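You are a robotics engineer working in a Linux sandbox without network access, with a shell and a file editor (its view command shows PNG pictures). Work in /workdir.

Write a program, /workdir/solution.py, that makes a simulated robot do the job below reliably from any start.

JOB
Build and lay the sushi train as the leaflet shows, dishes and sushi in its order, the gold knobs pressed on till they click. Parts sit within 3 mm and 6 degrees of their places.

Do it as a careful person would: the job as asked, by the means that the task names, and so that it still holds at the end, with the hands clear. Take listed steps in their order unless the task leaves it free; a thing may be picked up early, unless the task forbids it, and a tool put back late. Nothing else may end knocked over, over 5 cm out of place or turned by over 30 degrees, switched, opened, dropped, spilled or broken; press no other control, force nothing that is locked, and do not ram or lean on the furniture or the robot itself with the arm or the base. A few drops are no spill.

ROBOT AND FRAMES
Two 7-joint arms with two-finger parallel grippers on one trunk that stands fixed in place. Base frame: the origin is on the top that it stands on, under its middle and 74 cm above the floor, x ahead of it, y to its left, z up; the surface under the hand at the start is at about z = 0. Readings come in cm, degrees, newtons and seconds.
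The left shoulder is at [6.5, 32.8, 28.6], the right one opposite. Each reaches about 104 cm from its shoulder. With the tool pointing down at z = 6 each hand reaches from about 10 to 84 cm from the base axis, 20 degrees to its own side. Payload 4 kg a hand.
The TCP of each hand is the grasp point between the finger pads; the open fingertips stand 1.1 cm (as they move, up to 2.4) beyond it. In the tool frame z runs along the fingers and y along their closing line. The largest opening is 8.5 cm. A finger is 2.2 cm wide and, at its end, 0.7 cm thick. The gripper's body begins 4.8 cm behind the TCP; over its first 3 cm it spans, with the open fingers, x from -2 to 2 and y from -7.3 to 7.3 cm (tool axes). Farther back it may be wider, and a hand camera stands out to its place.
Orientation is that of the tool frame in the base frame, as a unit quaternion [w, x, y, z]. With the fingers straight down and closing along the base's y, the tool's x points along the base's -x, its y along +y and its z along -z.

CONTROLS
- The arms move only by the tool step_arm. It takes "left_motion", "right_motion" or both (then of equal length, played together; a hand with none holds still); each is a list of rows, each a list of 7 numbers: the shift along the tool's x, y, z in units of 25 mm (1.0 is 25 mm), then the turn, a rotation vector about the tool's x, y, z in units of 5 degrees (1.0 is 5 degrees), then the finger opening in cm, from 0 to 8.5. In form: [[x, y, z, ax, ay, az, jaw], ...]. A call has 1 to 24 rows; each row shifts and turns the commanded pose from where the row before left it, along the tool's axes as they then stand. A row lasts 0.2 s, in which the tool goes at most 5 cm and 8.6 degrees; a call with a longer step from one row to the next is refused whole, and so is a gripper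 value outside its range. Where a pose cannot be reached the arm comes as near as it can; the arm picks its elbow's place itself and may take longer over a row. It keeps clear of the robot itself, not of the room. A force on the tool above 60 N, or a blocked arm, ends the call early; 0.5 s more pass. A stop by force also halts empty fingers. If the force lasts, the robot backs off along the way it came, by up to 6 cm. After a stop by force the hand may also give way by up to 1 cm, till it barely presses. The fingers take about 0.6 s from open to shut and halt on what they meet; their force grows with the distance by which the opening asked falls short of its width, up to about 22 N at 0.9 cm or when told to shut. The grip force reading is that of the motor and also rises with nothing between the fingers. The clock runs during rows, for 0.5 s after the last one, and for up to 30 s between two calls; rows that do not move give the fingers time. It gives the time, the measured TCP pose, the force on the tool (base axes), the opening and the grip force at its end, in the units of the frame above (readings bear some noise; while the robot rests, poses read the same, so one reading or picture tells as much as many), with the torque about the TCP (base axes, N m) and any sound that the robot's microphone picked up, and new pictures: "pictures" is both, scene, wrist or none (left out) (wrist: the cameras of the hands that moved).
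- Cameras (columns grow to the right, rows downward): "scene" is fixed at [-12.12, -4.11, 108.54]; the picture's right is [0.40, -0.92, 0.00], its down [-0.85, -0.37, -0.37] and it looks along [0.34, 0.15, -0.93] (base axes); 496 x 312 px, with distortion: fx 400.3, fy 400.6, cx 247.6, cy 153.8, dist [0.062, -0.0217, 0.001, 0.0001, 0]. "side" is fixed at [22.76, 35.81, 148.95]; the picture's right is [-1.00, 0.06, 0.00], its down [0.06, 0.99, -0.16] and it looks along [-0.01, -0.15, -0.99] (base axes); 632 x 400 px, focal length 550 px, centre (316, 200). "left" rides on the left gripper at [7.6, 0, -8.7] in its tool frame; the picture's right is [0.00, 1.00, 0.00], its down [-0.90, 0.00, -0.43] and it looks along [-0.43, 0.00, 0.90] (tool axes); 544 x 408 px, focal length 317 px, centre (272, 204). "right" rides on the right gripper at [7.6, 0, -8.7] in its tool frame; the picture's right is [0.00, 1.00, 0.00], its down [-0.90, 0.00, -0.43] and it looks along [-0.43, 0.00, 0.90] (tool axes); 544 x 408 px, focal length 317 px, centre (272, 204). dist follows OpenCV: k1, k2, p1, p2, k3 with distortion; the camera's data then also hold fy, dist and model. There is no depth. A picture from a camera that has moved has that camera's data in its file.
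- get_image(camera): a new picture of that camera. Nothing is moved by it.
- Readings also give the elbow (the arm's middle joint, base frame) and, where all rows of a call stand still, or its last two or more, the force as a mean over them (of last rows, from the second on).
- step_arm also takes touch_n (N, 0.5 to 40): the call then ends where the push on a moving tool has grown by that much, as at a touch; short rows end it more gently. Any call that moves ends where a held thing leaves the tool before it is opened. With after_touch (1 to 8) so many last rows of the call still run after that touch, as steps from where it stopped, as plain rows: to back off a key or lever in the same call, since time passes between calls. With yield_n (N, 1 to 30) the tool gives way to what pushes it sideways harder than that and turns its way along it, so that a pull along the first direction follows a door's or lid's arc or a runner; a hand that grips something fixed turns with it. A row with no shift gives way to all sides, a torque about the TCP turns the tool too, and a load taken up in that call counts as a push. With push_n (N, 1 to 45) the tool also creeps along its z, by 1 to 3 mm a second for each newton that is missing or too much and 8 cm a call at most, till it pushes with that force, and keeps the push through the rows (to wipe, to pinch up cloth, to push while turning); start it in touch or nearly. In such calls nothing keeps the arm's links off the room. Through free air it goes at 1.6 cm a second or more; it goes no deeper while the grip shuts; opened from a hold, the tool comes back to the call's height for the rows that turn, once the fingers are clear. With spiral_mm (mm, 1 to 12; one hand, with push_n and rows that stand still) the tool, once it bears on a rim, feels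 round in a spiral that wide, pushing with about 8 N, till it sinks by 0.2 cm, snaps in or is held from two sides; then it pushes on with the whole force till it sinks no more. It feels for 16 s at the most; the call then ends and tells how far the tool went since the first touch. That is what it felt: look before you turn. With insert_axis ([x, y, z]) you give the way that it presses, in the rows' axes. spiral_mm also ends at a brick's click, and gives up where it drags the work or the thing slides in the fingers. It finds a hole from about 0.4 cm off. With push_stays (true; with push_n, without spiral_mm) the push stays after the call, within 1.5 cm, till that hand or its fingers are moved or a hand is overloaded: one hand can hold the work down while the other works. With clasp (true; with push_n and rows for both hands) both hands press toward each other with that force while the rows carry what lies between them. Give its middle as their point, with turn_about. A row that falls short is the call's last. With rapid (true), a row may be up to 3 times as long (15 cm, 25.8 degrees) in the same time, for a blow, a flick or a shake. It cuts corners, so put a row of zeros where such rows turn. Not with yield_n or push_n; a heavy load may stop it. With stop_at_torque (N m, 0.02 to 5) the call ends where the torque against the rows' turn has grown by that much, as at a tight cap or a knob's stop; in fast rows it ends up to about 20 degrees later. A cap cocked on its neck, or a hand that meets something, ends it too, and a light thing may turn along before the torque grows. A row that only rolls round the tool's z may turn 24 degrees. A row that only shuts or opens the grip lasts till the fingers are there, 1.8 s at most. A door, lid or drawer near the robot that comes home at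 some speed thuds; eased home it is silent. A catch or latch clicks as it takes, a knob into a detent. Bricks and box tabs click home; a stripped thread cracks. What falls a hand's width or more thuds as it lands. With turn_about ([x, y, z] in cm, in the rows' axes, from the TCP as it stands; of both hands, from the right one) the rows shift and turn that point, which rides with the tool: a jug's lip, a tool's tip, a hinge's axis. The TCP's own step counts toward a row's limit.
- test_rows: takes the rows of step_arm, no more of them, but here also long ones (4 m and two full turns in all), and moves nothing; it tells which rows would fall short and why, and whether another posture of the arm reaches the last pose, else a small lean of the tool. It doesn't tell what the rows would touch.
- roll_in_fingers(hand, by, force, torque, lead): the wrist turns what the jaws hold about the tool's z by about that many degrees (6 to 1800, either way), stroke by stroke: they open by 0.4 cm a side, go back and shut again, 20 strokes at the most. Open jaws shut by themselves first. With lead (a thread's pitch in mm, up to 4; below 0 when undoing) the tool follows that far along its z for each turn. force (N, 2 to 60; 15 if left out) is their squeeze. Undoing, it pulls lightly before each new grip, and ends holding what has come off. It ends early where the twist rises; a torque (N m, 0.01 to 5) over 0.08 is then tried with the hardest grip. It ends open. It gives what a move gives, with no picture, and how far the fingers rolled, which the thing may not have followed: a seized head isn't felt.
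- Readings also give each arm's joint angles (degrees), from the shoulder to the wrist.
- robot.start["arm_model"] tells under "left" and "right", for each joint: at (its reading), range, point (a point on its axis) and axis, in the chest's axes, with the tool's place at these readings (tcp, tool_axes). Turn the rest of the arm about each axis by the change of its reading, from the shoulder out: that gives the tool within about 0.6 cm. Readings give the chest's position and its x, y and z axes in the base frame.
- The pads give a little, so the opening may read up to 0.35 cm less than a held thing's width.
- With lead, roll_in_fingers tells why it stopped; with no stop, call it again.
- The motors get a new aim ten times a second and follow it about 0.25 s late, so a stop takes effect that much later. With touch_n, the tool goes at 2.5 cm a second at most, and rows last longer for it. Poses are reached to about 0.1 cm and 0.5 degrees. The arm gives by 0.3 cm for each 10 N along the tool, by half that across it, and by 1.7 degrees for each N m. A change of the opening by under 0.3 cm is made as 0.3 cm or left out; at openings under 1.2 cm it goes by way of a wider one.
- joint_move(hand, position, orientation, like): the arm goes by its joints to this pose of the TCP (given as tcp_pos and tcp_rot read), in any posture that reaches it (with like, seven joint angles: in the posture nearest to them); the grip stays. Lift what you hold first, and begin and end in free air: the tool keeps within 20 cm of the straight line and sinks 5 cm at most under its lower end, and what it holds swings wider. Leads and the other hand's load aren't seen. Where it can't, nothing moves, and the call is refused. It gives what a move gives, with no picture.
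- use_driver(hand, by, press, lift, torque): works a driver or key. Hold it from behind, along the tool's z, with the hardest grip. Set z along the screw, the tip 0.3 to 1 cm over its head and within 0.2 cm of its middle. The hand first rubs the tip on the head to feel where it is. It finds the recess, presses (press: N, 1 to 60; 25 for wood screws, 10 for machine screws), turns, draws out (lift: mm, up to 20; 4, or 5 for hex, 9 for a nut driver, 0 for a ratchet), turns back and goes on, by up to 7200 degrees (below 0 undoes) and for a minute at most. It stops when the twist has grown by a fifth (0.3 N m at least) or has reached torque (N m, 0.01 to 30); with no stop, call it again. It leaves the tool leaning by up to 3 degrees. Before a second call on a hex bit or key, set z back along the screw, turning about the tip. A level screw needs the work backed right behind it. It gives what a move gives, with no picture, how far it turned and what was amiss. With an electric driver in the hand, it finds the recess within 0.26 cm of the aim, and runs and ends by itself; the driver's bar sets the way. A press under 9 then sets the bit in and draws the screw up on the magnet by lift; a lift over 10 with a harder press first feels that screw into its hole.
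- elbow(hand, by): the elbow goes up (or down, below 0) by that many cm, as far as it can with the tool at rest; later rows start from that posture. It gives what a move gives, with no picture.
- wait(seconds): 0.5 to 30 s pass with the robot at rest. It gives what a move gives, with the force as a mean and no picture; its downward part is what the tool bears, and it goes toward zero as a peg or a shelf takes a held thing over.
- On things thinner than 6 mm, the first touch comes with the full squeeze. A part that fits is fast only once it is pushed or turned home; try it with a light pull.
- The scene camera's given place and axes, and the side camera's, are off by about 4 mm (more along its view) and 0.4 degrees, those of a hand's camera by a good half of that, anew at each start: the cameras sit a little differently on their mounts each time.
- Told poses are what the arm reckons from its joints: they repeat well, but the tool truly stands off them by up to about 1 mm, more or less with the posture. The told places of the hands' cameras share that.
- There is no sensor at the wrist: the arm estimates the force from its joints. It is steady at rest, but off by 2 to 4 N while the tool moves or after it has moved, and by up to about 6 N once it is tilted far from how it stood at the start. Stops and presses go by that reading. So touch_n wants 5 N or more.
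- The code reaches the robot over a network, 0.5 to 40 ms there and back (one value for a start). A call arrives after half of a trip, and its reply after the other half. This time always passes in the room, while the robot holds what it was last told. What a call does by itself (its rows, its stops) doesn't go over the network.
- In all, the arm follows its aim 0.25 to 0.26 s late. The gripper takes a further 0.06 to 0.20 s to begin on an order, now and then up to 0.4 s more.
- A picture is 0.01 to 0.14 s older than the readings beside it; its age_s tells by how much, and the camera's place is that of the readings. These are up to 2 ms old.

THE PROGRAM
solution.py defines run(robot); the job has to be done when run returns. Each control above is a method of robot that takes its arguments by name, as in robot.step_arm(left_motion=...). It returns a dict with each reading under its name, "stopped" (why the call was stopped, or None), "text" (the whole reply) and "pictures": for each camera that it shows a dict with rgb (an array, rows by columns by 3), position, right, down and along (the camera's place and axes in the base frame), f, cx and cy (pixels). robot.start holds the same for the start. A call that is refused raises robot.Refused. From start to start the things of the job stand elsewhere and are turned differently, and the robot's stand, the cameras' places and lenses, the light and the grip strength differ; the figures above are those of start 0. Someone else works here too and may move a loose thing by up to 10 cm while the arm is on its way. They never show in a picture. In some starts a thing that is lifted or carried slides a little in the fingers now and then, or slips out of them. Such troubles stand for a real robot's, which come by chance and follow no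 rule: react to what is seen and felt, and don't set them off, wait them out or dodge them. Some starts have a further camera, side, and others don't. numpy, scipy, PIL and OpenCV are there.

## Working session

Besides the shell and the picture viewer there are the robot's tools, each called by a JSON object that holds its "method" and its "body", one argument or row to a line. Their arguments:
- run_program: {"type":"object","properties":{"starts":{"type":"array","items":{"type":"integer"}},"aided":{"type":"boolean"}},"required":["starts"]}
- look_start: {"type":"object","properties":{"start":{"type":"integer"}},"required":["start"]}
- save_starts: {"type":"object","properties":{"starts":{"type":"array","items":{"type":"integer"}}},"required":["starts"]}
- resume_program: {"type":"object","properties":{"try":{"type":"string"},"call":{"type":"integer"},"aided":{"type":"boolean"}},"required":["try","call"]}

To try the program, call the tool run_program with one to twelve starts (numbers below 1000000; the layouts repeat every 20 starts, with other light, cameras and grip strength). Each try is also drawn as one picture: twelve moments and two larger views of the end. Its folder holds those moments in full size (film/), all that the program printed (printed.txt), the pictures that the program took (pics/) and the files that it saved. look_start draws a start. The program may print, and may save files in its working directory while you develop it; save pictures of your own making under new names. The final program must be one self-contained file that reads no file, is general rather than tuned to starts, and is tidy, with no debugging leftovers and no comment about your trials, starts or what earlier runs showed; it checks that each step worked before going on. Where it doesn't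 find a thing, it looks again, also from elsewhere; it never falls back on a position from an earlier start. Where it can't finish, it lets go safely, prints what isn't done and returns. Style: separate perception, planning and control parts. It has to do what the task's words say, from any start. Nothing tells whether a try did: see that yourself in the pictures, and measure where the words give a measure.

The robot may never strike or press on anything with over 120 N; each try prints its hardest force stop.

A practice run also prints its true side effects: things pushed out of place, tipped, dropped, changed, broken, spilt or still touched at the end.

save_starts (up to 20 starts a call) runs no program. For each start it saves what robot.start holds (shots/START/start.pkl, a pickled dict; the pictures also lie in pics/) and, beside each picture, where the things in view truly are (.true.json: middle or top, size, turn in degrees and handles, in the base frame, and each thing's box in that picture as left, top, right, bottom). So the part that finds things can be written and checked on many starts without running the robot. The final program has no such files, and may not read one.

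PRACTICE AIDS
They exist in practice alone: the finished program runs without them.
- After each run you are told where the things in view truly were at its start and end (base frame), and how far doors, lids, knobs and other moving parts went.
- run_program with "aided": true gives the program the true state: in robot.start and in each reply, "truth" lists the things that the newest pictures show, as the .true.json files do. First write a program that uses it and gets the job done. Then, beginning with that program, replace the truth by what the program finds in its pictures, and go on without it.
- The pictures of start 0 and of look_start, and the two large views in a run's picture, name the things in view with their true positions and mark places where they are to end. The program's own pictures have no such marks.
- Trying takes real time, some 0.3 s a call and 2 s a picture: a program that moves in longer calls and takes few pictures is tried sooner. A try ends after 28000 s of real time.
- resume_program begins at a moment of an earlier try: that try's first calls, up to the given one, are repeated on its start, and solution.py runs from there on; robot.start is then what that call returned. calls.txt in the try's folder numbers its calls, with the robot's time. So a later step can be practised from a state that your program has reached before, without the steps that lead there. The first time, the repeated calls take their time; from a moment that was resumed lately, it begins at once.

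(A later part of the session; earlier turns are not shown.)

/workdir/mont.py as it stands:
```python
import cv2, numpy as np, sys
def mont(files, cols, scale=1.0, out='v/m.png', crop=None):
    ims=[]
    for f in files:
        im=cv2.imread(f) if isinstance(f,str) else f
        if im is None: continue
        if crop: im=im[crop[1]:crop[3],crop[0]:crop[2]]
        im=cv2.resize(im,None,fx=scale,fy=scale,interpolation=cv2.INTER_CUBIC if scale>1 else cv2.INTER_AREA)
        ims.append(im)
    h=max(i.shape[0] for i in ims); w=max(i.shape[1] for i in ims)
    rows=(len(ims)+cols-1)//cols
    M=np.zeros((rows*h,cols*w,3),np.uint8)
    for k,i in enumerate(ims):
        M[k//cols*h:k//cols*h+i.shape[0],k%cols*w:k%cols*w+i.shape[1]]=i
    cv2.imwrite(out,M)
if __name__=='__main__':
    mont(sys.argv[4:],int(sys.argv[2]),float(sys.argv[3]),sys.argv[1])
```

View /workdir/v/s0.png

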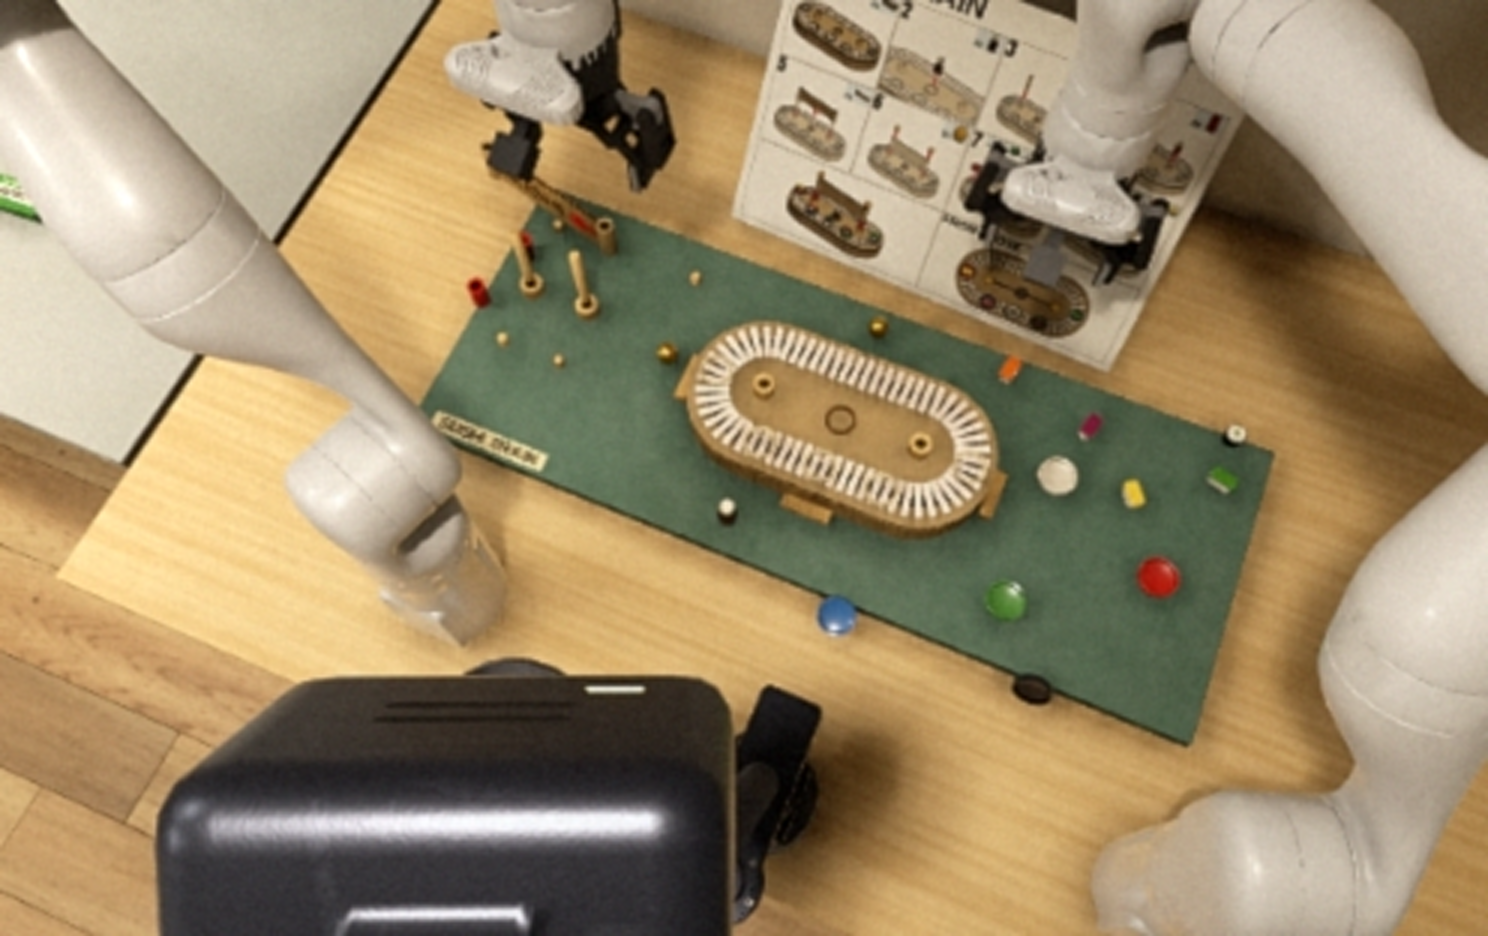

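View /workdir/v/sc.png

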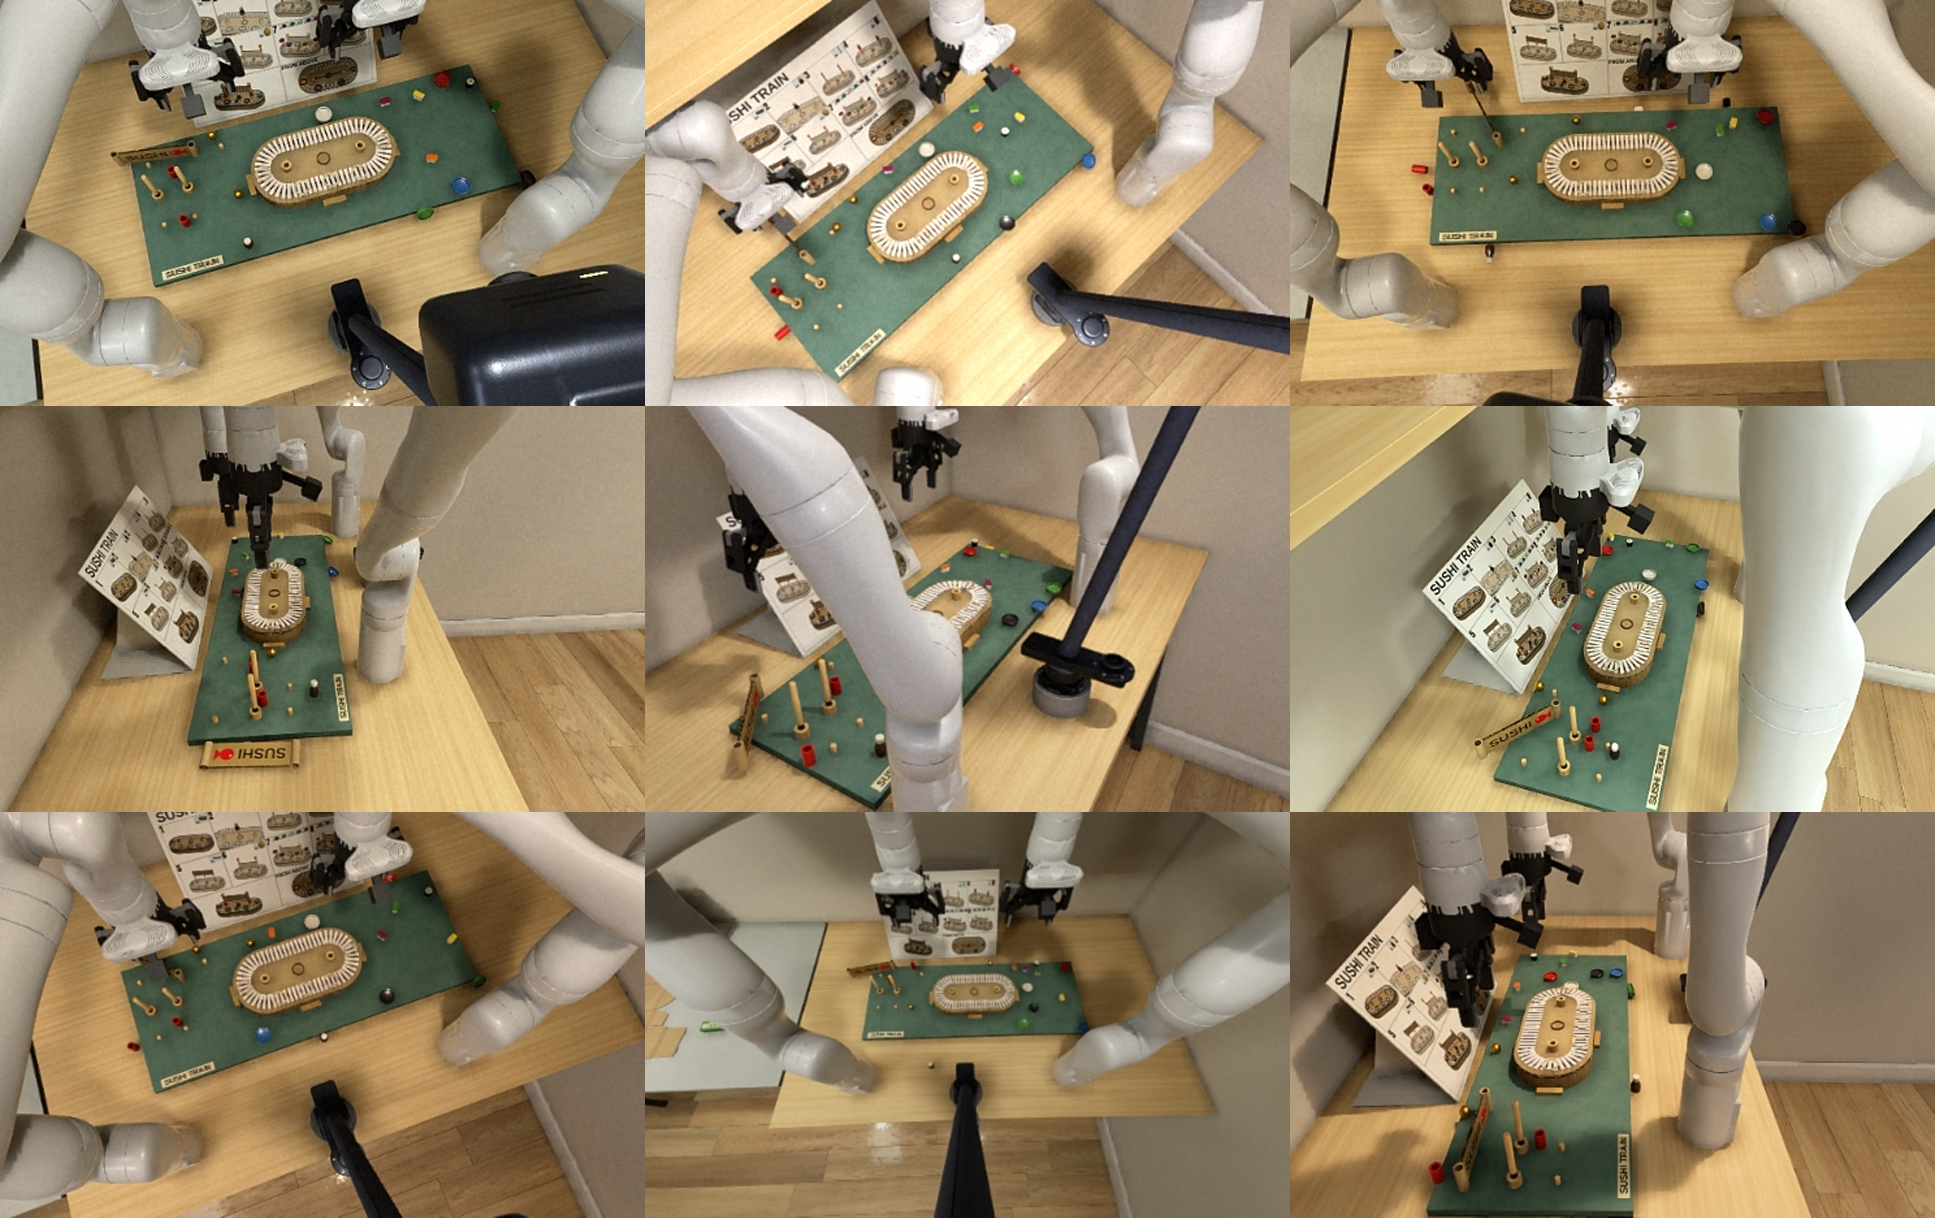

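View /workdir/v/r0.png

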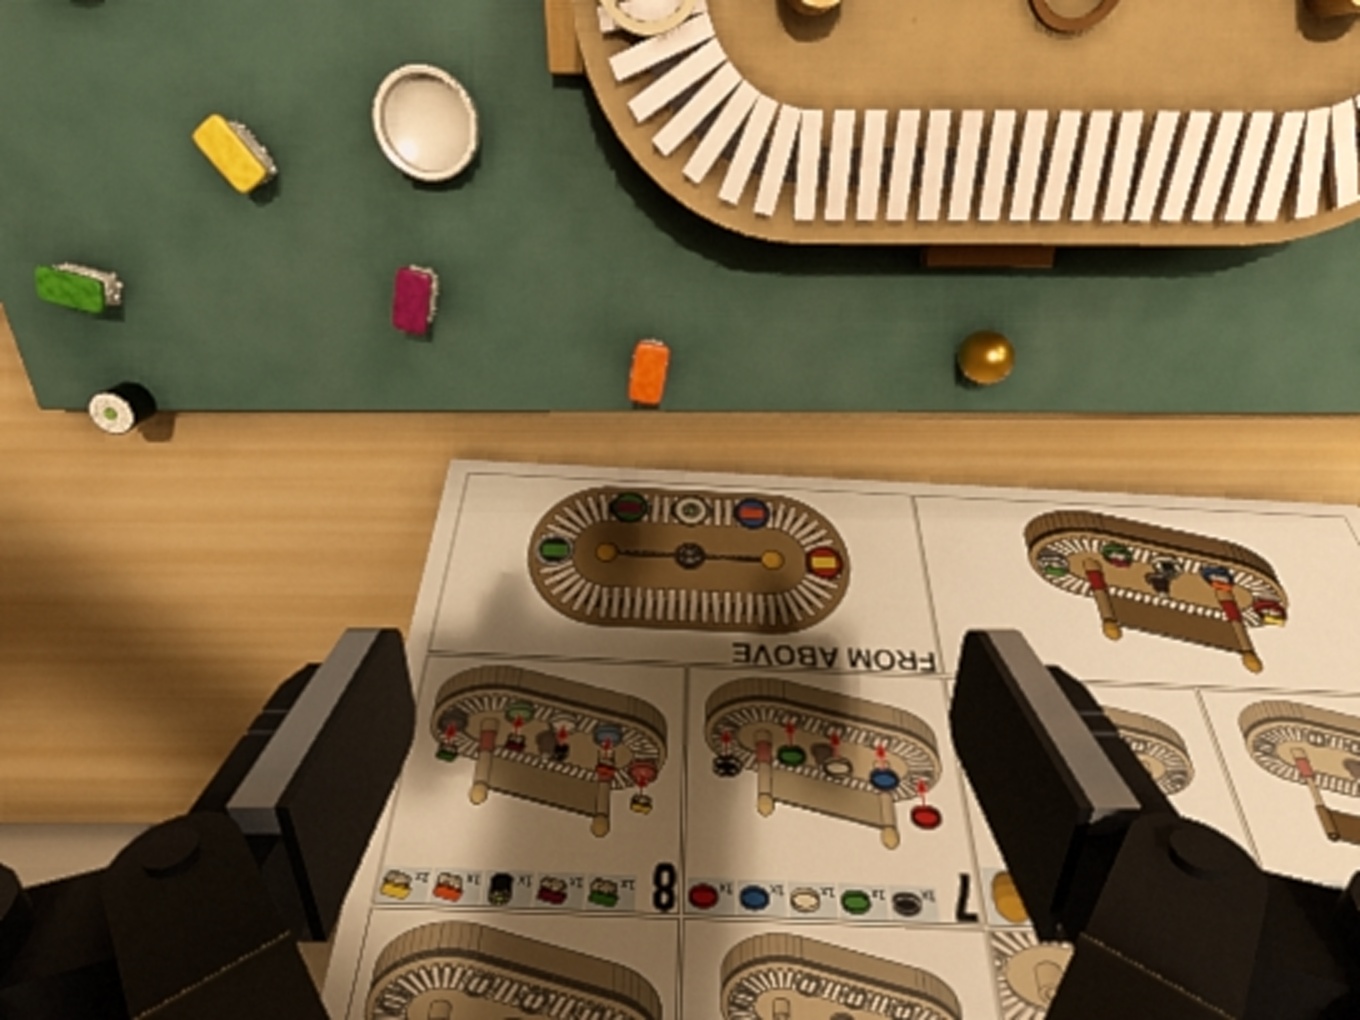

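```bash
cd /workdir; python3 - <<'E'
import json,glob,pickle
for s in range(20):
    T={}
    for f in sorted(glob.glob(f'shots/{s}/pics/*.true.json')):
        for t in json.load(open(f))['things']:
            T[(t['name'],tuple(t['centre']))]=t
    d=pickle.load(open(f'shots/{s}/start.pkl','rb'))
    print('==',s,len(T),d['left_tcp_pos'],d['right_tcp_pos'],d['left_tcp_rot'],d['right_tcp_rot'],list(d['pictures']), d['chest position'],d['arm_model']['left']['point'][1])
    print('   '+'; '.join(f"{t['name'].replace(' footed','').replace(' nigiri','').replace('red post ','').replace('slip-on sushi ','').replace('mini soy ','').replace('seaweed ','').replace('sign post','post')} {t['centre'][0]},{t['centre'][1]},{t['centre'][2]} y{t['yaw']:.0f}"+(f" TILT{t['tilt']}" if t['tilt'] else '') for k,t in sorted(T.items())))
E
python3 mont.py v/sc2.png 3 1.3 shots/{10,11,12,13,14,15,16,17,18,19}/pics/000_scene.png
```

```text
== 0 16 [35.21, 29.58, 32.06] [45.64, -5.75, 24.96] [0.001, 0.001, 1.0, 0.0] [0.0, 0.0, 1.0, 0.0] ['scene', 'right', 'left', 'side'] [0.0, 0.01, 28.59] [6.51, 32.83, 0.0]
   beetroot 43.9,-16.0,2.5 y-13; black dish 18.1,-18.9,1.7 y-149 TILT70; blue dish 17.5,-0.4,1.1 y-70 TILT32; carrot 46.7,-7.0,2.5 y169; cucumber 43.5,-28.9,2.5 y76; egg 38.8,-21.7,2.5 y-145; green dish 24.3,-14.0,2.4 y-7; flask 22.0,12.5,3.5 y50; red dish 31.9,-26.0,2.4 y104; sleeve 33.7,44.8,3.2 y67; sleeve 40.2,43.0,3.2 y179; roll 48.4,-28.8,2.5 y-65; post 36.8,34.3,7.1 y-90; post 36.8,40.5,7.1 y-90; sign 46.1,43.0,4.0 y-104; white dish 37.8,-14.7,2.4 y-131
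== 1 16 [34.5, 14.96, 37.95] [35.93, -11.12, 37.96] [0.0, 0.0, 1.0, 0.0] [0.0, 0.0, 1.0, 0.0] ['scene', 'right', 'left', 'side'] [-0.0, 0.01, 28.58] [6.12, 33.52, 0.0]
   beetroot 44.5,-21.3,2.5 y-87; black dish 19.2,-44.3,1.1 y-27 TILT33; blue dish 21.1,-29.8,2.4 y-14; carrot 28.7,-26.3,2.5 y-110; cucumber 37.2,-44.7,0.8 y136; egg 43.8,-28.8,2.5 y42; green dish 18.1,-21.0,1.7 y16 TILT69; flask 21.4,15.2,3.5 y28; red dish 46.1,-35.2,2.4 y52; sleeve 29.6,26.3,3.2 y-25; sleeve 40.8,26.5,3.2 y-115; roll 43.6,-40.8,2.5 y165; post 36.8,24.3,7.1 y-90; post 36.8,30.5,7.1 y-90; sign 45.5,29.0,4.0 y82; white dish 45.2,-7.4,2.4 y113
== 2 16 [45.82, 29.27, 24.96] [36.93, -7.23, 37.94] [0.0, -0.001, 1.0, 0.0] [0.0, 0.0, 1.0, 0.0] ['scene', 'right', 'left', 'side'] [-0.01, 0.0, 28.57] [5.65, 33.41, 0.0]
   beetroot 47.4,6.9,2.5 y55; black dish 19.2,-4.4,2.4 y15; blue dish 17.5,-29.4,1.1 y25 TILT33; carrot 41.2,-15.9,2.5 y86; cucumber 45.5,-18.6,2.5 y-124; egg 36.3,-25.0,2.5 y-164; green dish 25.6,-13.6,2.4 y10; flask 20.9,9.4,3.5 y-149; red dish 46.9,-33.7,1.7 y-7 TILT67; sleeve 34.6,46.6,0.9 y0 TILT90; sleeve 41.7,42.1,3.2 y32; roll 35.9,-19.8,2.5 y44; post 36.8,34.3,7.1 y-90; post 36.8,40.5,7.1 y-90; sign 50.0,33.5,3.8 y5 TILT10; white dish 45.0,-3.0,2.4 y-152
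== 3 16 [39.85, 23.05, 29.03] [34.36, -15.15, 37.95] [0.001, -0.002, 1.0, 0.001] [0.0, -0.001, 1.0, 0.0] ['scene', 'right', 'left', 'side'] [0.0, -0.01, 28.58] [5.93, 33.53, 0.0]
   beetroot 44.3,-18.1,2.5 y-68; black dish 19.3,-42.8,2.4 y100; blue dish 20.9,-36.9,2.4 y156; carrot 49.8,-11.0,0.6 y91 TILT90; cucumber 42.7,-29.0,2.5 y8; egg 44.3,-32.1,2.5 y-15; green dish 22.1,-19.4,2.4 y179; flask 16.3,22.4,1.0 y91 TILT90; red dish 45.7,-39.5,2.4 y-102; sleeve 31.1,36.1,1.5 y169; sleeve 36.2,38.7,0.9 y171 TILT90; roll 50.7,-31.7,0.9 y-92 TILT90; post 36.8,24.3,7.1 y-90; post 36.8,30.5,7.1 y-90; sign 48.3,24.3,4.0 y-153; white dish 32.8,-24.5,2.4 y-90
== 4 16 [28.06, 36.42, 32.53] [37.17, 5.49, 24.97] [-0.001, -0.001, 1.0, 0.001] [0.0, -0.001, 1.0, 0.0] ['scene', 'right', 'left', 'side'] [0.01, -0.01, 28.58] [6.54, 33.02, 0.0]
   beetroot 39.2,5.5,2.5 y-14; black dish 21.8,-9.3,2.4 y-96; blue dish 12.5,-5.2,1.1 y48 TILT33; carrot 40.7,-4.7,2.5 y25; cucumber 38.2,-14.1,2.5 y130; egg 27.7,-26.5,2.5 y49; green dish 12.5,-24.8,1.1 y-1 TILT33; flask 20.5,41.1,3.5 y-100; red dish 32.6,-16.7,2.4 y-78; sleeve 30.6,42.8,3.2 y-168; sleeve 32.8,34.6,3.2 y-75; roll 42.3,-24.5,2.5 y-24; post 31.8,39.3,7.1 y-90; post 31.8,45.5,7.1 y-90; sign 32.2,53.2,0.8 y177 TILT90; white dish 27.8,-9.5,2.4 y-90
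== 5 16 [40.42, 22.11, 24.95] [41.94, -18.85, 24.97] [0.001, -0.001, 1.0, -0.001] [0.0, 0.0, 1.0, 0.0] ['scene', 'right', 'left', 'side'] [0.0, 0.01, 28.57] [5.71, 33.45, 0.0]
   beetroot 28.2,-25.1,2.5 y-54; black dish 17.2,-14.4,2.4 y-91; blue dish 14.2,-22.4,2.4 y175; carrot 40.9,-26.4,2.5 y-110; cucumber 31.9,-40.5,2.5 y0; egg 38.0,-43.9,0.8 y8; green dish 14.5,-31.1,2.4 y54; flask 18.6,27.3,3.5 y-132; red dish 40.1,-37.2,2.4 y-70; sleeve 26.8,34.1,3.2 y-75; sleeve 34.0,20.3,3.2 y-90; roll 41.7,-42.3,2.5 y129; post 31.8,24.3,7.1 y-90; post 31.8,30.5,7.1 y-90; sign 39.8,33.6,4.0 y-49; white dish 40.2,-9.1,2.4 y-65
== 6 16 [35.94, 11.07, 37.93] [45.41, -29.85, 28.22] [0.0, -0.001, 1.0, 0.0] [0.001, 0.0, 1.0, 0.0] ['scene', 'right', 'left', 'side'] [-0.01, -0.02, 28.59] [6.14, 33.52, 0.0]
   beetroot 45.6,-7.7,2.5 y151; black dish 18.1,-22.9,1.7 y-81 TILT75; blue dish 19.0,-30.9,2.4 y139; carrot 46.1,-20.0,2.5 y154; cucumber 30.2,-46.4,2.5 y163; egg 47.5,-45.4,2.5 y-53; green dish 23.5,-46.0,2.4 y-4; flask 28.7,20.5,3.5 y-112; red dish 46.8,-38.4,2.4 y60; sleeve 33.7,16.1,3.2 y-113; sleeve 33.7,20.1,3.2 y37; roll 41.6,-43.8,2.5 y-4; post 36.8,19.3,7.1 y-90; post 36.8,25.5,7.1 y-90; sign 47.2,21.0,4.0 y-132; white dish 33.1,-31.2,2.4 y21
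== 7 16 [33.74, 16.65, 37.92] [34.27, -15.6, 37.96] [0.0, 0.0, 1.0, 0.0] [0.0, 0.0, 1.0, 0.0] ['scene', 'right', 'left', 'side'] [0.01, 0.01, 28.58] [6.18, 33.51, 0.0]
   beetroot 36.0,-25.8,2.5 y31; black dish 21.5,-21.2,2.4 y-118; blue dish 22.7,8.4,2.4 y-179; carrot 45.5,-1.3,2.5 y168; cucumber 41.6,-31.5,2.5 y-30; egg 29.5,-40.9,2.5 y114; green dish 18.1,-42.9,1.7 y32 TILT66; flask 17.7,-4.4,1.8 y-116; red dish 49.5,-33.4,1.7 y-67 TILT68; sleeve 30.5,36.7,1.5 y-41; sleeve 32.1,25.5,3.2 y-74; roll 42.7,-40.5,2.5 y-96; post 36.8,24.3,7.1 y-90; post 36.8,30.5,7.1 y-90; sign 47.2,27.6,4.0 y49; white dish 44.9,-11.3,2.4 y-170
== 8 16 [36.06, 10.85, 36.08] [34.04, -15.91, 37.93] [0.001, -0.001, 1.0, 0.0] [0.0, 0.0, 1.0, 0.0] ['scene', 'right', 'left', 'side'] [0.01, -0.0, 28.58] [6.19, 33.5, 0.0]
   beetroot 45.2,-24.5,2.5 y-55; black dish 28.3,-25.1,2.4 y51; blue dish 20.0,-40.8,2.4 y97; carrot 46.4,-20.4,2.5 y-162; cucumber 43.3,-28.9,2.5 y-99; egg 32.0,-35.8,2.5 y-174; green dish 22.3,-20.6,2.4 y91; flask 9.1,11.1,1.8 y13; red dish 45.1,-39.6,2.4 y-73; sleeve 41.0,27.2,3.2 y-167; sleeve 47.5,19.1,3.2 y81; roll 47.6,-29.1,2.5 y-51; post 36.8,24.3,7.1 y-90; post 36.8,30.5,7.1 y-90; sign 46.0,34.2,4.0 y-77; white dish 36.8,-24.0,2.4 y-30
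== 9 16 [40.32, 36.35, 29.03] [37.54, 2.65, 24.93] [0.0, 0.001, 1.0, 0.0] [0.0, 0.0, 1.0, 0.0] ['scene', 'right', 'left', 'side'] [-0.01, -0.01, 28.56] [6.26, 33.47, 0.0]
   beetroot 46.0,4.9,2.5 y-35; black dish 26.6,-16.1,2.4 y-90; blue dish 21.6,-16.5,2.4 y-4; carrot 46.2,-9.2,2.5 y95; cucumber 36.0,-21.7,2.5 y99; egg 33.7,-26.9,2.5 y-25; green dish 18.1,-9.6,1.7 y-93 TILT68; flask 17.7,23.8,1.8 y26; red dish 38.4,-14.3,2.4 y30; sleeve 33.8,38.6,3.2 y-63; sleeve 48.5,45.0,3.2 y84; roll 44.3,-24.8,2.5 y79; post 36.8,39.3,7.1 y-90; post 36.8,45.5,7.1 y-90; sign 44.3,38.5,4.0 y-90; white dish 32.8,-9.5,2.4 y-90
== 10 16 [39.7, 23.14, 28.41] [35.95, -11.12, 37.94] [0.001, 0.001, 1.0, 0.002] [0.0, 0.0, 1.0, 0.0] ['scene', 'right', 'left', 'side'] [0.01, -0.0, 28.58] [6.38, 32.62, 0.0]
   beetroot 47.4,-23.1,2.5 y30; black dish 17.5,-27.1,1.1 y-65 TILT34; blue dish 20.5,-37.3,2.4 y53; carrot 46.7,-2.6,2.5 y-24; cucumber 41.8,-33.2,2.5 y76; egg 39.1,-44.3,0.8 y81; green dish 19.4,-18.9,2.4 y1; flask 25.2,36.5,1.8 y-20; red dish 49.5,-29.8,1.7 y105 TILT67; sleeve 35.4,34.9,3.2 y-25; sleeve 49.9,24.5,1.5 y44; roll 38.5,-35.3,2.5 y-105; post 36.8,24.3,7.1 y-90; post 36.8,30.5,7.1 y-90; sign 42.3,36.4,3.8 y72 TILT11; white dish 45.9,-7.9,2.4 y102
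== 11 16 [36.91, 7.35, 37.97] [32.28, -19.28, 37.98] [0.001, 0.0, 1.0, 0.0] [0.0, 0.0, 1.0, 0.0] ['scene', 'right', 'left', 'side'] [0.01, 0.0, 28.58] [6.32, 33.43, 0.0]
   beetroot 46.5,-5.6,2.5 y167; black dish 21.4,-7.5,2.4 y-62; blue dish 24.7,-43.9,1.6 y174 TILT57; carrot 35.0,-24.0,2.5 y42; cucumber 41.7,-44.9,0.6 y0 TILT90; egg 38.6,-32.2,2.5 y-53; green dish 20.7,-37.1,2.4 y26; flask 22.7,11.0,3.5 y-142; red dish 48.3,-39.6,2.4 y-42; sleeve 30.3,30.5,3.2 y-90; sleeve 34.3,37.4,0.9 y-28 TILT90; roll 37.0,-41.4,2.5 y75; post 36.8,24.3,7.1 y-90; post 36.8,30.5,7.1 y-90; sign 48.4,29.8,4.0 y-39; white dish 45.2,-24.0,2.4 y124
== 12 16 [34.56, 14.79, 36.64] [35.32, -13.03, 37.96] [0.0, 0.001, 1.0, 0.001] [0.0, 0.0, 1.0, 0.0] ['scene', 'right', 'left', 'side'] [0.01, -0.0, 28.58] [6.07, 33.53, 0.0]
   beetroot 45.7,-6.0,2.5 y-53; black dish 19.9,-30.5,2.4 y108; blue dish 20.0,-21.7,2.4 y-157; carrot 42.2,-21.9,2.5 y167; cucumber 44.0,-30.8,2.5 y53; egg 28.2,-45.5,0.6 y0 TILT90; green dish 20.0,-38.5,2.4 y50; flask 24.9,34.8,3.5 y-134; red dish 44.5,-36.5,2.4 y-151; sleeve 33.8,28.7,3.2 y-8; sleeve 37.2,36.1,1.5 y-179; roll 46.5,-44.0,0.8 y156; post 36.8,24.3,7.1 y-90; post 36.8,30.5,7.1 y-90; sign 51.9,25.1,1.7 y34 TILT91; white dish 32.8,-24.5,2.4 y-90
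== 13 16 [46.08, 28.83, 24.95] [37.37, -4.17, 27.81] [0.0, 0.0, 1.0, 0.0] [0.002, 0.0, 1.0, -0.001] ['scene', 'right', 'left', 'side'] [-0.02, -0.01, 28.6] [5.79, 33.49, 0.0]
   beetroot 45.2,-14.7,2.5 y24; black dish 16.7,-5.6,0.7 y104; blue dish 22.4,3.7,2.4 y99; carrot 47.8,-20.2,2.5 y-93; cucumber 45.8,-42.5,2.5 y-10; egg 31.6,-30.2,2.5 y-95; green dish 19.5,-26.9,2.4 y107; flask 14.1,17.2,0.9 y-132 TILT101; red dish 42.9,-30.1,2.4 y160; sleeve 38.1,37.1,0.9 y-1 TILT90; sleeve 44.2,36.2,1.5 y144; roll 37.3,-31.4,2.5 y30; post 36.8,24.3,7.1 y-90; post 36.8,30.5,7.1 y-90; sign 50.2,23.6,1.8 y28 TILT93; white dish 29.4,-23.7,2.4 y47
== 14 16 [37.23, 5.03, 24.92] [29.47, -23.37, 37.39] [-0.001, 0.0, 1.0, 0.0] [-0.001, -0.001, 1.0, 0.0] ['scene', 'right', 'left', 'side'] [0.02, 0.0, 28.6] [6.31, 33.44, 0.0]
   beetroot 40.9,-22.0,2.5 y58; black dish 12.6,-10.0,1.1 y163 TILT33; blue dish 13.1,-19.0,1.7 y78 TILT73; carrot 35.4,-27.0,2.5 y-75; cucumber 43.4,-34.9,2.5 y161; egg 36.6,-41.8,2.5 y12; green dish 15.9,-35.5,2.4 y-81; flask 14.8,-4.4,3.5 y99; red dish 26.7,-38.0,2.4 y81; sleeve 36.2,21.3,3.2 y-17; sleeve 42.6,25.7,3.2 y110; roll 43.6,-28.7,2.5 y113; post 31.8,24.3,7.1 y-90; post 31.8,30.5,7.1 y-90; sign 39.3,23.5,4.0 y-90; white dish 27.8,-24.5,2.4 y-90
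== 15 16 [35.47, 12.7, 37.92] [33.76, -16.6, 37.88] [0.0, -0.001, 1.0, 0.0] [0.0, -0.002, 1.0, -0.001] ['scene', 'right', 'left', 'side'] [0.01, 0.0, 28.56] [6.11, 33.53, 0.0]
   beetroot 43.9,-13.3,2.5 y126; black dish 21.6,-28.9,2.4 y115; blue dish 20.1,-7.8,2.4 y-55; carrot 47.7,1.3,2.5 y13; cucumber 36.6,-38.9,2.5 y156; egg 48.0,-36.1,2.5 y-110; green dish 27.2,-41.1,2.4 y-102; flask 20.5,6.7,3.5 y30; red dish 34.0,-44.3,1.1 y-160 TILT32; sleeve 29.0,25.6,3.2 y-142; sleeve 38.1,34.0,3.2 y-116; roll 48.0,-41.5,2.5 y87; post 36.8,24.3,7.1 y-90; post 36.8,30.5,7.1 y-90; sign 47.5,29.7,4.0 y-84; white dish 32.8,-24.5,2.4 y-90
== 16 16 [49.75, 34.57, 24.97] [35.81, -11.62, 38.0] [0.001, 0.0, 1.0, 0.0] [0.001, 0.0, 1.0, 0.001] ['scene', 'right', 'left', 'side'] [0.01, 0.0, 28.58] [6.37, 33.39, 0.0]
   beetroot 48.5,-26.6,2.5 y43; black dish 16.3,-12.1,0.7 y122; blue dish 19.4,-5.2,2.4 y17; carrot 42.3,-23.0,2.5 y100; cucumber 38.1,-44.9,0.8 y-52; egg 39.9,-32.9,2.5 y98; green dish 26.4,-33.3,2.4 y105; flask 20.5,19.2,3.5 y11; red dish 48.7,-36.3,2.4 y149; sleeve 30.6,34.1,3.2 y-93; sleeve 36.0,33.8,3.2 y-158; roll 40.8,-39.3,2.5 y-143; post 36.8,24.3,7.1 y-90; post 36.8,30.5,7.1 y-90; sign 44.8,28.4,4.0 y71; white dish 32.8,-24.5,2.4 y-90
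== 17 16 [43.3, 15.49, 24.95] [41.98, -18.74, 24.96] [0.0, 0.0, 1.0, 0.0] [0.0, -0.001, 1.0, 0.001] ['scene', 'right', 'left', 'side'] [0.01, 0.0, 28.58] [6.26, 33.47, 0.0]
   beetroot 38.8,-4.5,2.5 y172; black dish 13.1,-14.9,1.7 y-58 TILT66; blue dish 15.0,-35.5,2.4 y142; carrot 42.4,3.9,2.5 y-82; cucumber 41.2,-39.5,0.8 y156; egg 26.8,-39.2,0.6 y1 TILT90; green dish 19.2,-28.2,2.4 y154; flask 11.9,20.0,1.8 y149; red dish 39.8,-33.8,2.4 y-18; sleeve 25.5,38.9,3.2 y29; sleeve 28.8,42.8,0.9 y-166 TILT90; roll 45.9,-26.7,0.9 y-90 TILT90; post 31.8,29.3,7.1 y-90; post 31.8,35.5,7.1 y-90; sign 25.1,32.6,4.0 y-180; white dish 41.6,-20.2,2.4 y51
== 18 16 [33.35, 17.2, 37.93] [43.6, -14.58, 27.35] [-0.001, 0.002, 1.0, 0.0] [0.0, 0.0, 1.0, 0.0] ['scene', 'right', 'left', 'side'] [-0.01, -0.01, 28.58] [6.23, 33.49, 0.0]
   beetroot 45.4,-11.3,2.5 y-63; black dish 18.1,-18.6,1.7 y93 TILT77; blue dish 16.5,-30.9,0.7 y-63; carrot 40.6,-24.0,2.5 y-109; cucumber 38.6,-38.4,2.5 y-130; egg 43.2,-44.1,0.6 y0 TILT90; green dish 21.9,-44.3,1.1 y23 TILT33; flask 22.3,38.8,1.0 y10 TILT90; red dish 45.0,-30.7,2.4 y-5; sleeve 33.3,28.1,3.2 y115; sleeve 39.0,38.5,0.9 y161 TILT90; roll 35.7,-30.3,2.5 y-129; post 36.8,24.3,7.1 y-90; post 36.8,30.5,7.1 y-90; sign 44.8,26.4,4.0 y77; white dish 32.8,-24.5,2.4 y-90
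== 19 16 [36.0, 10.75, 37.61] [32.61, -18.73, 37.96] [0.001, 0.0, 1.0, 0.001] [0.0, 0.0, 1.0, 0.0] ['scene', 'right', 'left', 'side'] [-0.01, 0.01, 28.58] [6.17, 33.51, 0.0]
   beetroot 46.4,-20.1,2.5 y62; black dish 23.6,-34.5,2.4 y180; blue dish 19.0,-8.5,2.4 y127; carrot 45.4,-7.1,2.5 y-58; cucumber 29.1,-42.0,2.5 y-134; egg 50.1,-31.5,0.8 y-144; green dish 19.1,-28.0,2.4 y31; flask 19.1,-17.1,3.5 y-178; red dish 42.8,-44.0,1.5 y-30 TILT53; sleeve 36.6,27.4,3.2 y46; sleeve 41.1,34.2,3.2 y-64; roll 43.8,-31.4,2.5 y95; post 36.8,24.3,7.1 y-90; post 36.8,30.5,7.1 y-90; sign 48.2,24.2,4.0 y38; white dish 32.5,-22.7,2.4 y-4
```

View /workdir/v/sc2.png

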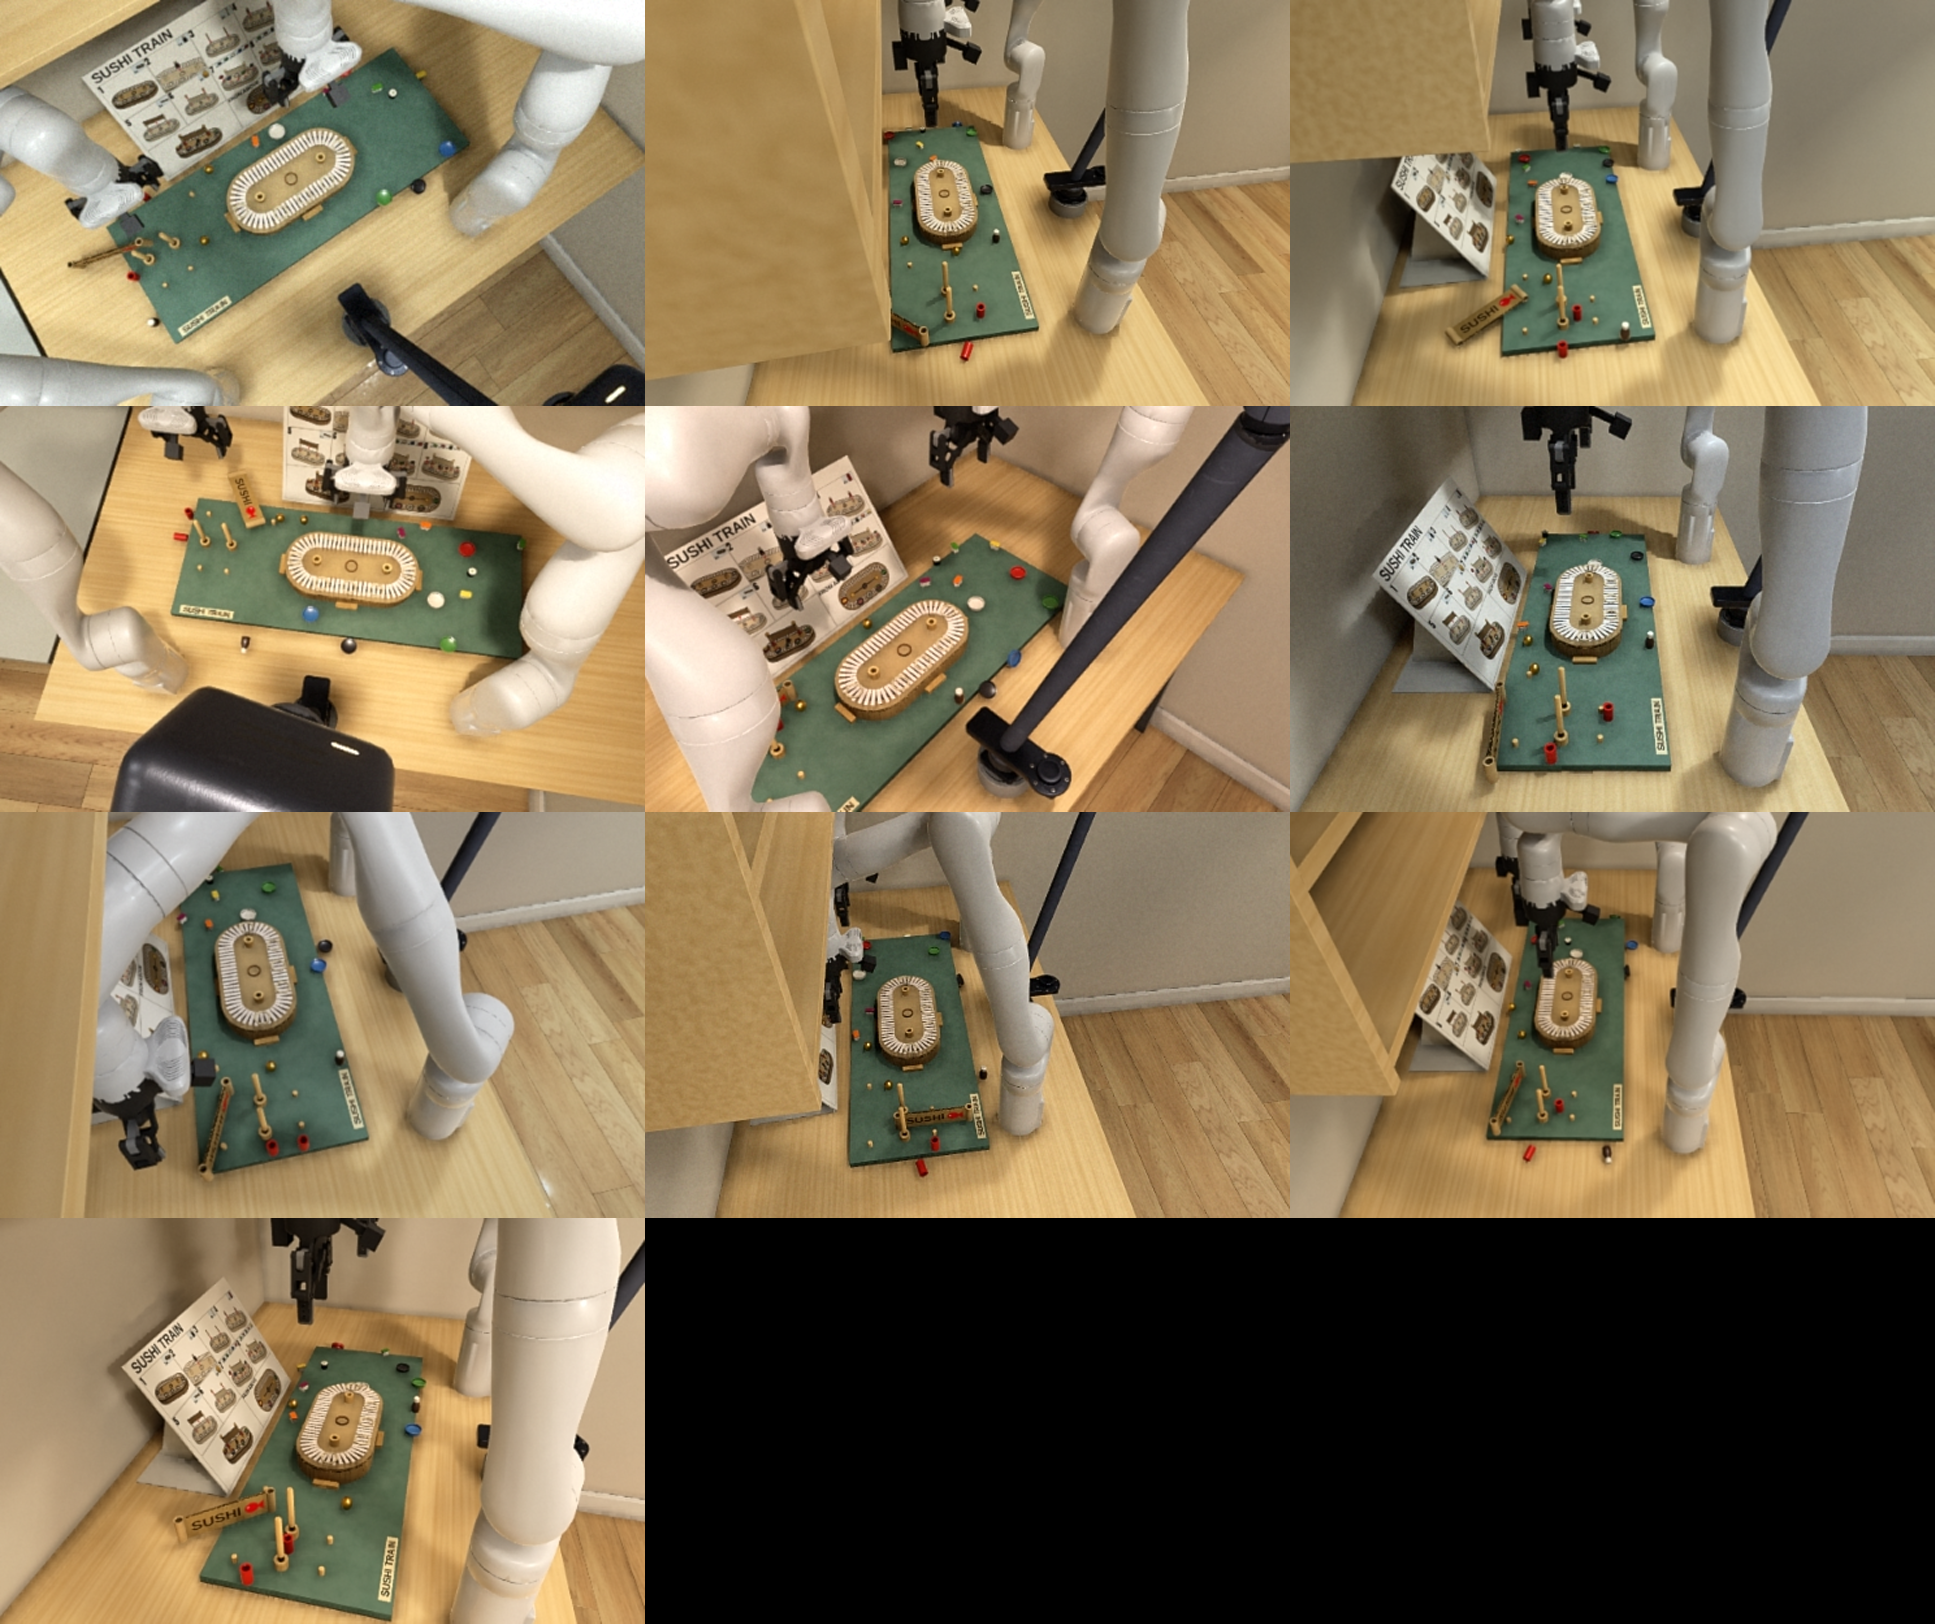

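```bash
cd /workdir; mkdir -p src; cat > src/explore_base.py <<'E'
import numpy as np, cv2, pickle
from scipy.spatial.transform import Rotation as Rot
DOWN=np.array([[-1.,0,0],[0,1,0],[0,0,-1]])
def q2R(q): return Rot.from_quat([q[1],q[2],q[3],q[0]]).as_matrix()
def Rz(d): return Rot.from_euler('z',d,degrees=True).as_matrix()
def Ry(d): return Rot.from_euler('y',d,degrees=True).as_matrix()
def Rx(d): return Rot.from_euler('x',d,degrees=True).as_matrix()
class Bot:
    def __init__(s,robot):
        s.r=robot; s.last=robot.start; s.jaw={h:min(8.5,robot.start[h+'_grip_width']) for h in('left','right')}
    def pose(s,h): return np.array(s.last[h+'_tcp_pos']), q2R(s.last[h+'_tcp_rot'])
    def rows(s,h,p,R,jaw,step=4.0,turn=8.0):
        p0,R0=s.pose(h); p=np.array(p,float)
        rv=Rot.from_matrix(R0.T@R).as_rotvec()
        n=int(max(1,np.ceil(np.linalg.norm(p-p0)/step),np.ceil(np.degrees(np.linalg.norm(rv))/turn)))
        out=[];Rc=R0
        for i in range(n):
            out.append([*(Rc.T@(p-p0)/n/2.5),*(np.degrees(rv)/n/5),jaw]); Rc=Rc@Rot.from_rotvec(rv/n).as_matrix()
        return [[float(x) for x in r] for r in out]
    def go(s,h,p,R=None,jaw=None,step=4.0,pics=None,hold=0,**kw):
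        if R is None: R=s.pose(h)[1]
        if jaw is not None: s.jaw[h]=jaw
        rows=s.rows(h,p,R,s.jaw[h],step)+[[0,0,0,0,0,0,s.jaw[h]]]*hold
        while rows:
            k=dict(kw)
            if pics and len(rows)<=24: k['pictures']=pics
            s.last=s.r.step_arm(**{h+'_motion':rows[:24]},**k); rows=rows[24:]
            if s.last['stopped']: print('STOP',s.last['stopped']); break
        print(h,np.round(p,2),'->',s.last[h+'_tcp_pos'],s.last[h+'_tcp_rot'],s.last[h+'_contact_force'],s.last[h+'_grip_width'],s.last['clock'])
        return s.last
    def look(s,h,target,dist,R,jaw=None):
        along=R@np.array([-.43,0,.903]); cam=np.array(target)-dist*along
        return s.go(h,cam-R@np.array([7.6,0,-8.7]),R,jaw=jaw,pics='wrist')
E
cat src/explore_base.py > solution.py; cat >> solution.py <<'E'
def run(robot):
    b=Bot(robot)
    b.go('left',[30,36,32],DOWN)
    b.go('right',[36,-5,30],DOWN)
    R=Ry(-25)@DOWN
    r=b.look('right',[60,2,14],36,R); print(r['text'])
    for z,x in ((22,64),(13,59),(5,54)):
        for y in (-8,2,12):
            b.look('right',[x,y,z],20,R)
    b.go('right',[30,0,25],DOWN)
    R=Ry(25.5)@DOWN
    b.look('right',[33,5,4],30,R)
    for y in (-3,5,13): b.look('right',[33,y,5],19,R)
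    b.look('right',[28,5,5],19,DOWN)
    b.look('right',[28,5,3],22,Ry(-20)@DOWN)
    b.go('right',[30,-25,30],DOWN)
    b.look('left',[37,37,4],25,DOWN)
    b.look('left',[37,37,4],28,Ry(-20)@DOWN)
    b.look('left',[42,40,4],26,Ry(25)@DOWN)
E
```

```text
(no output)
```

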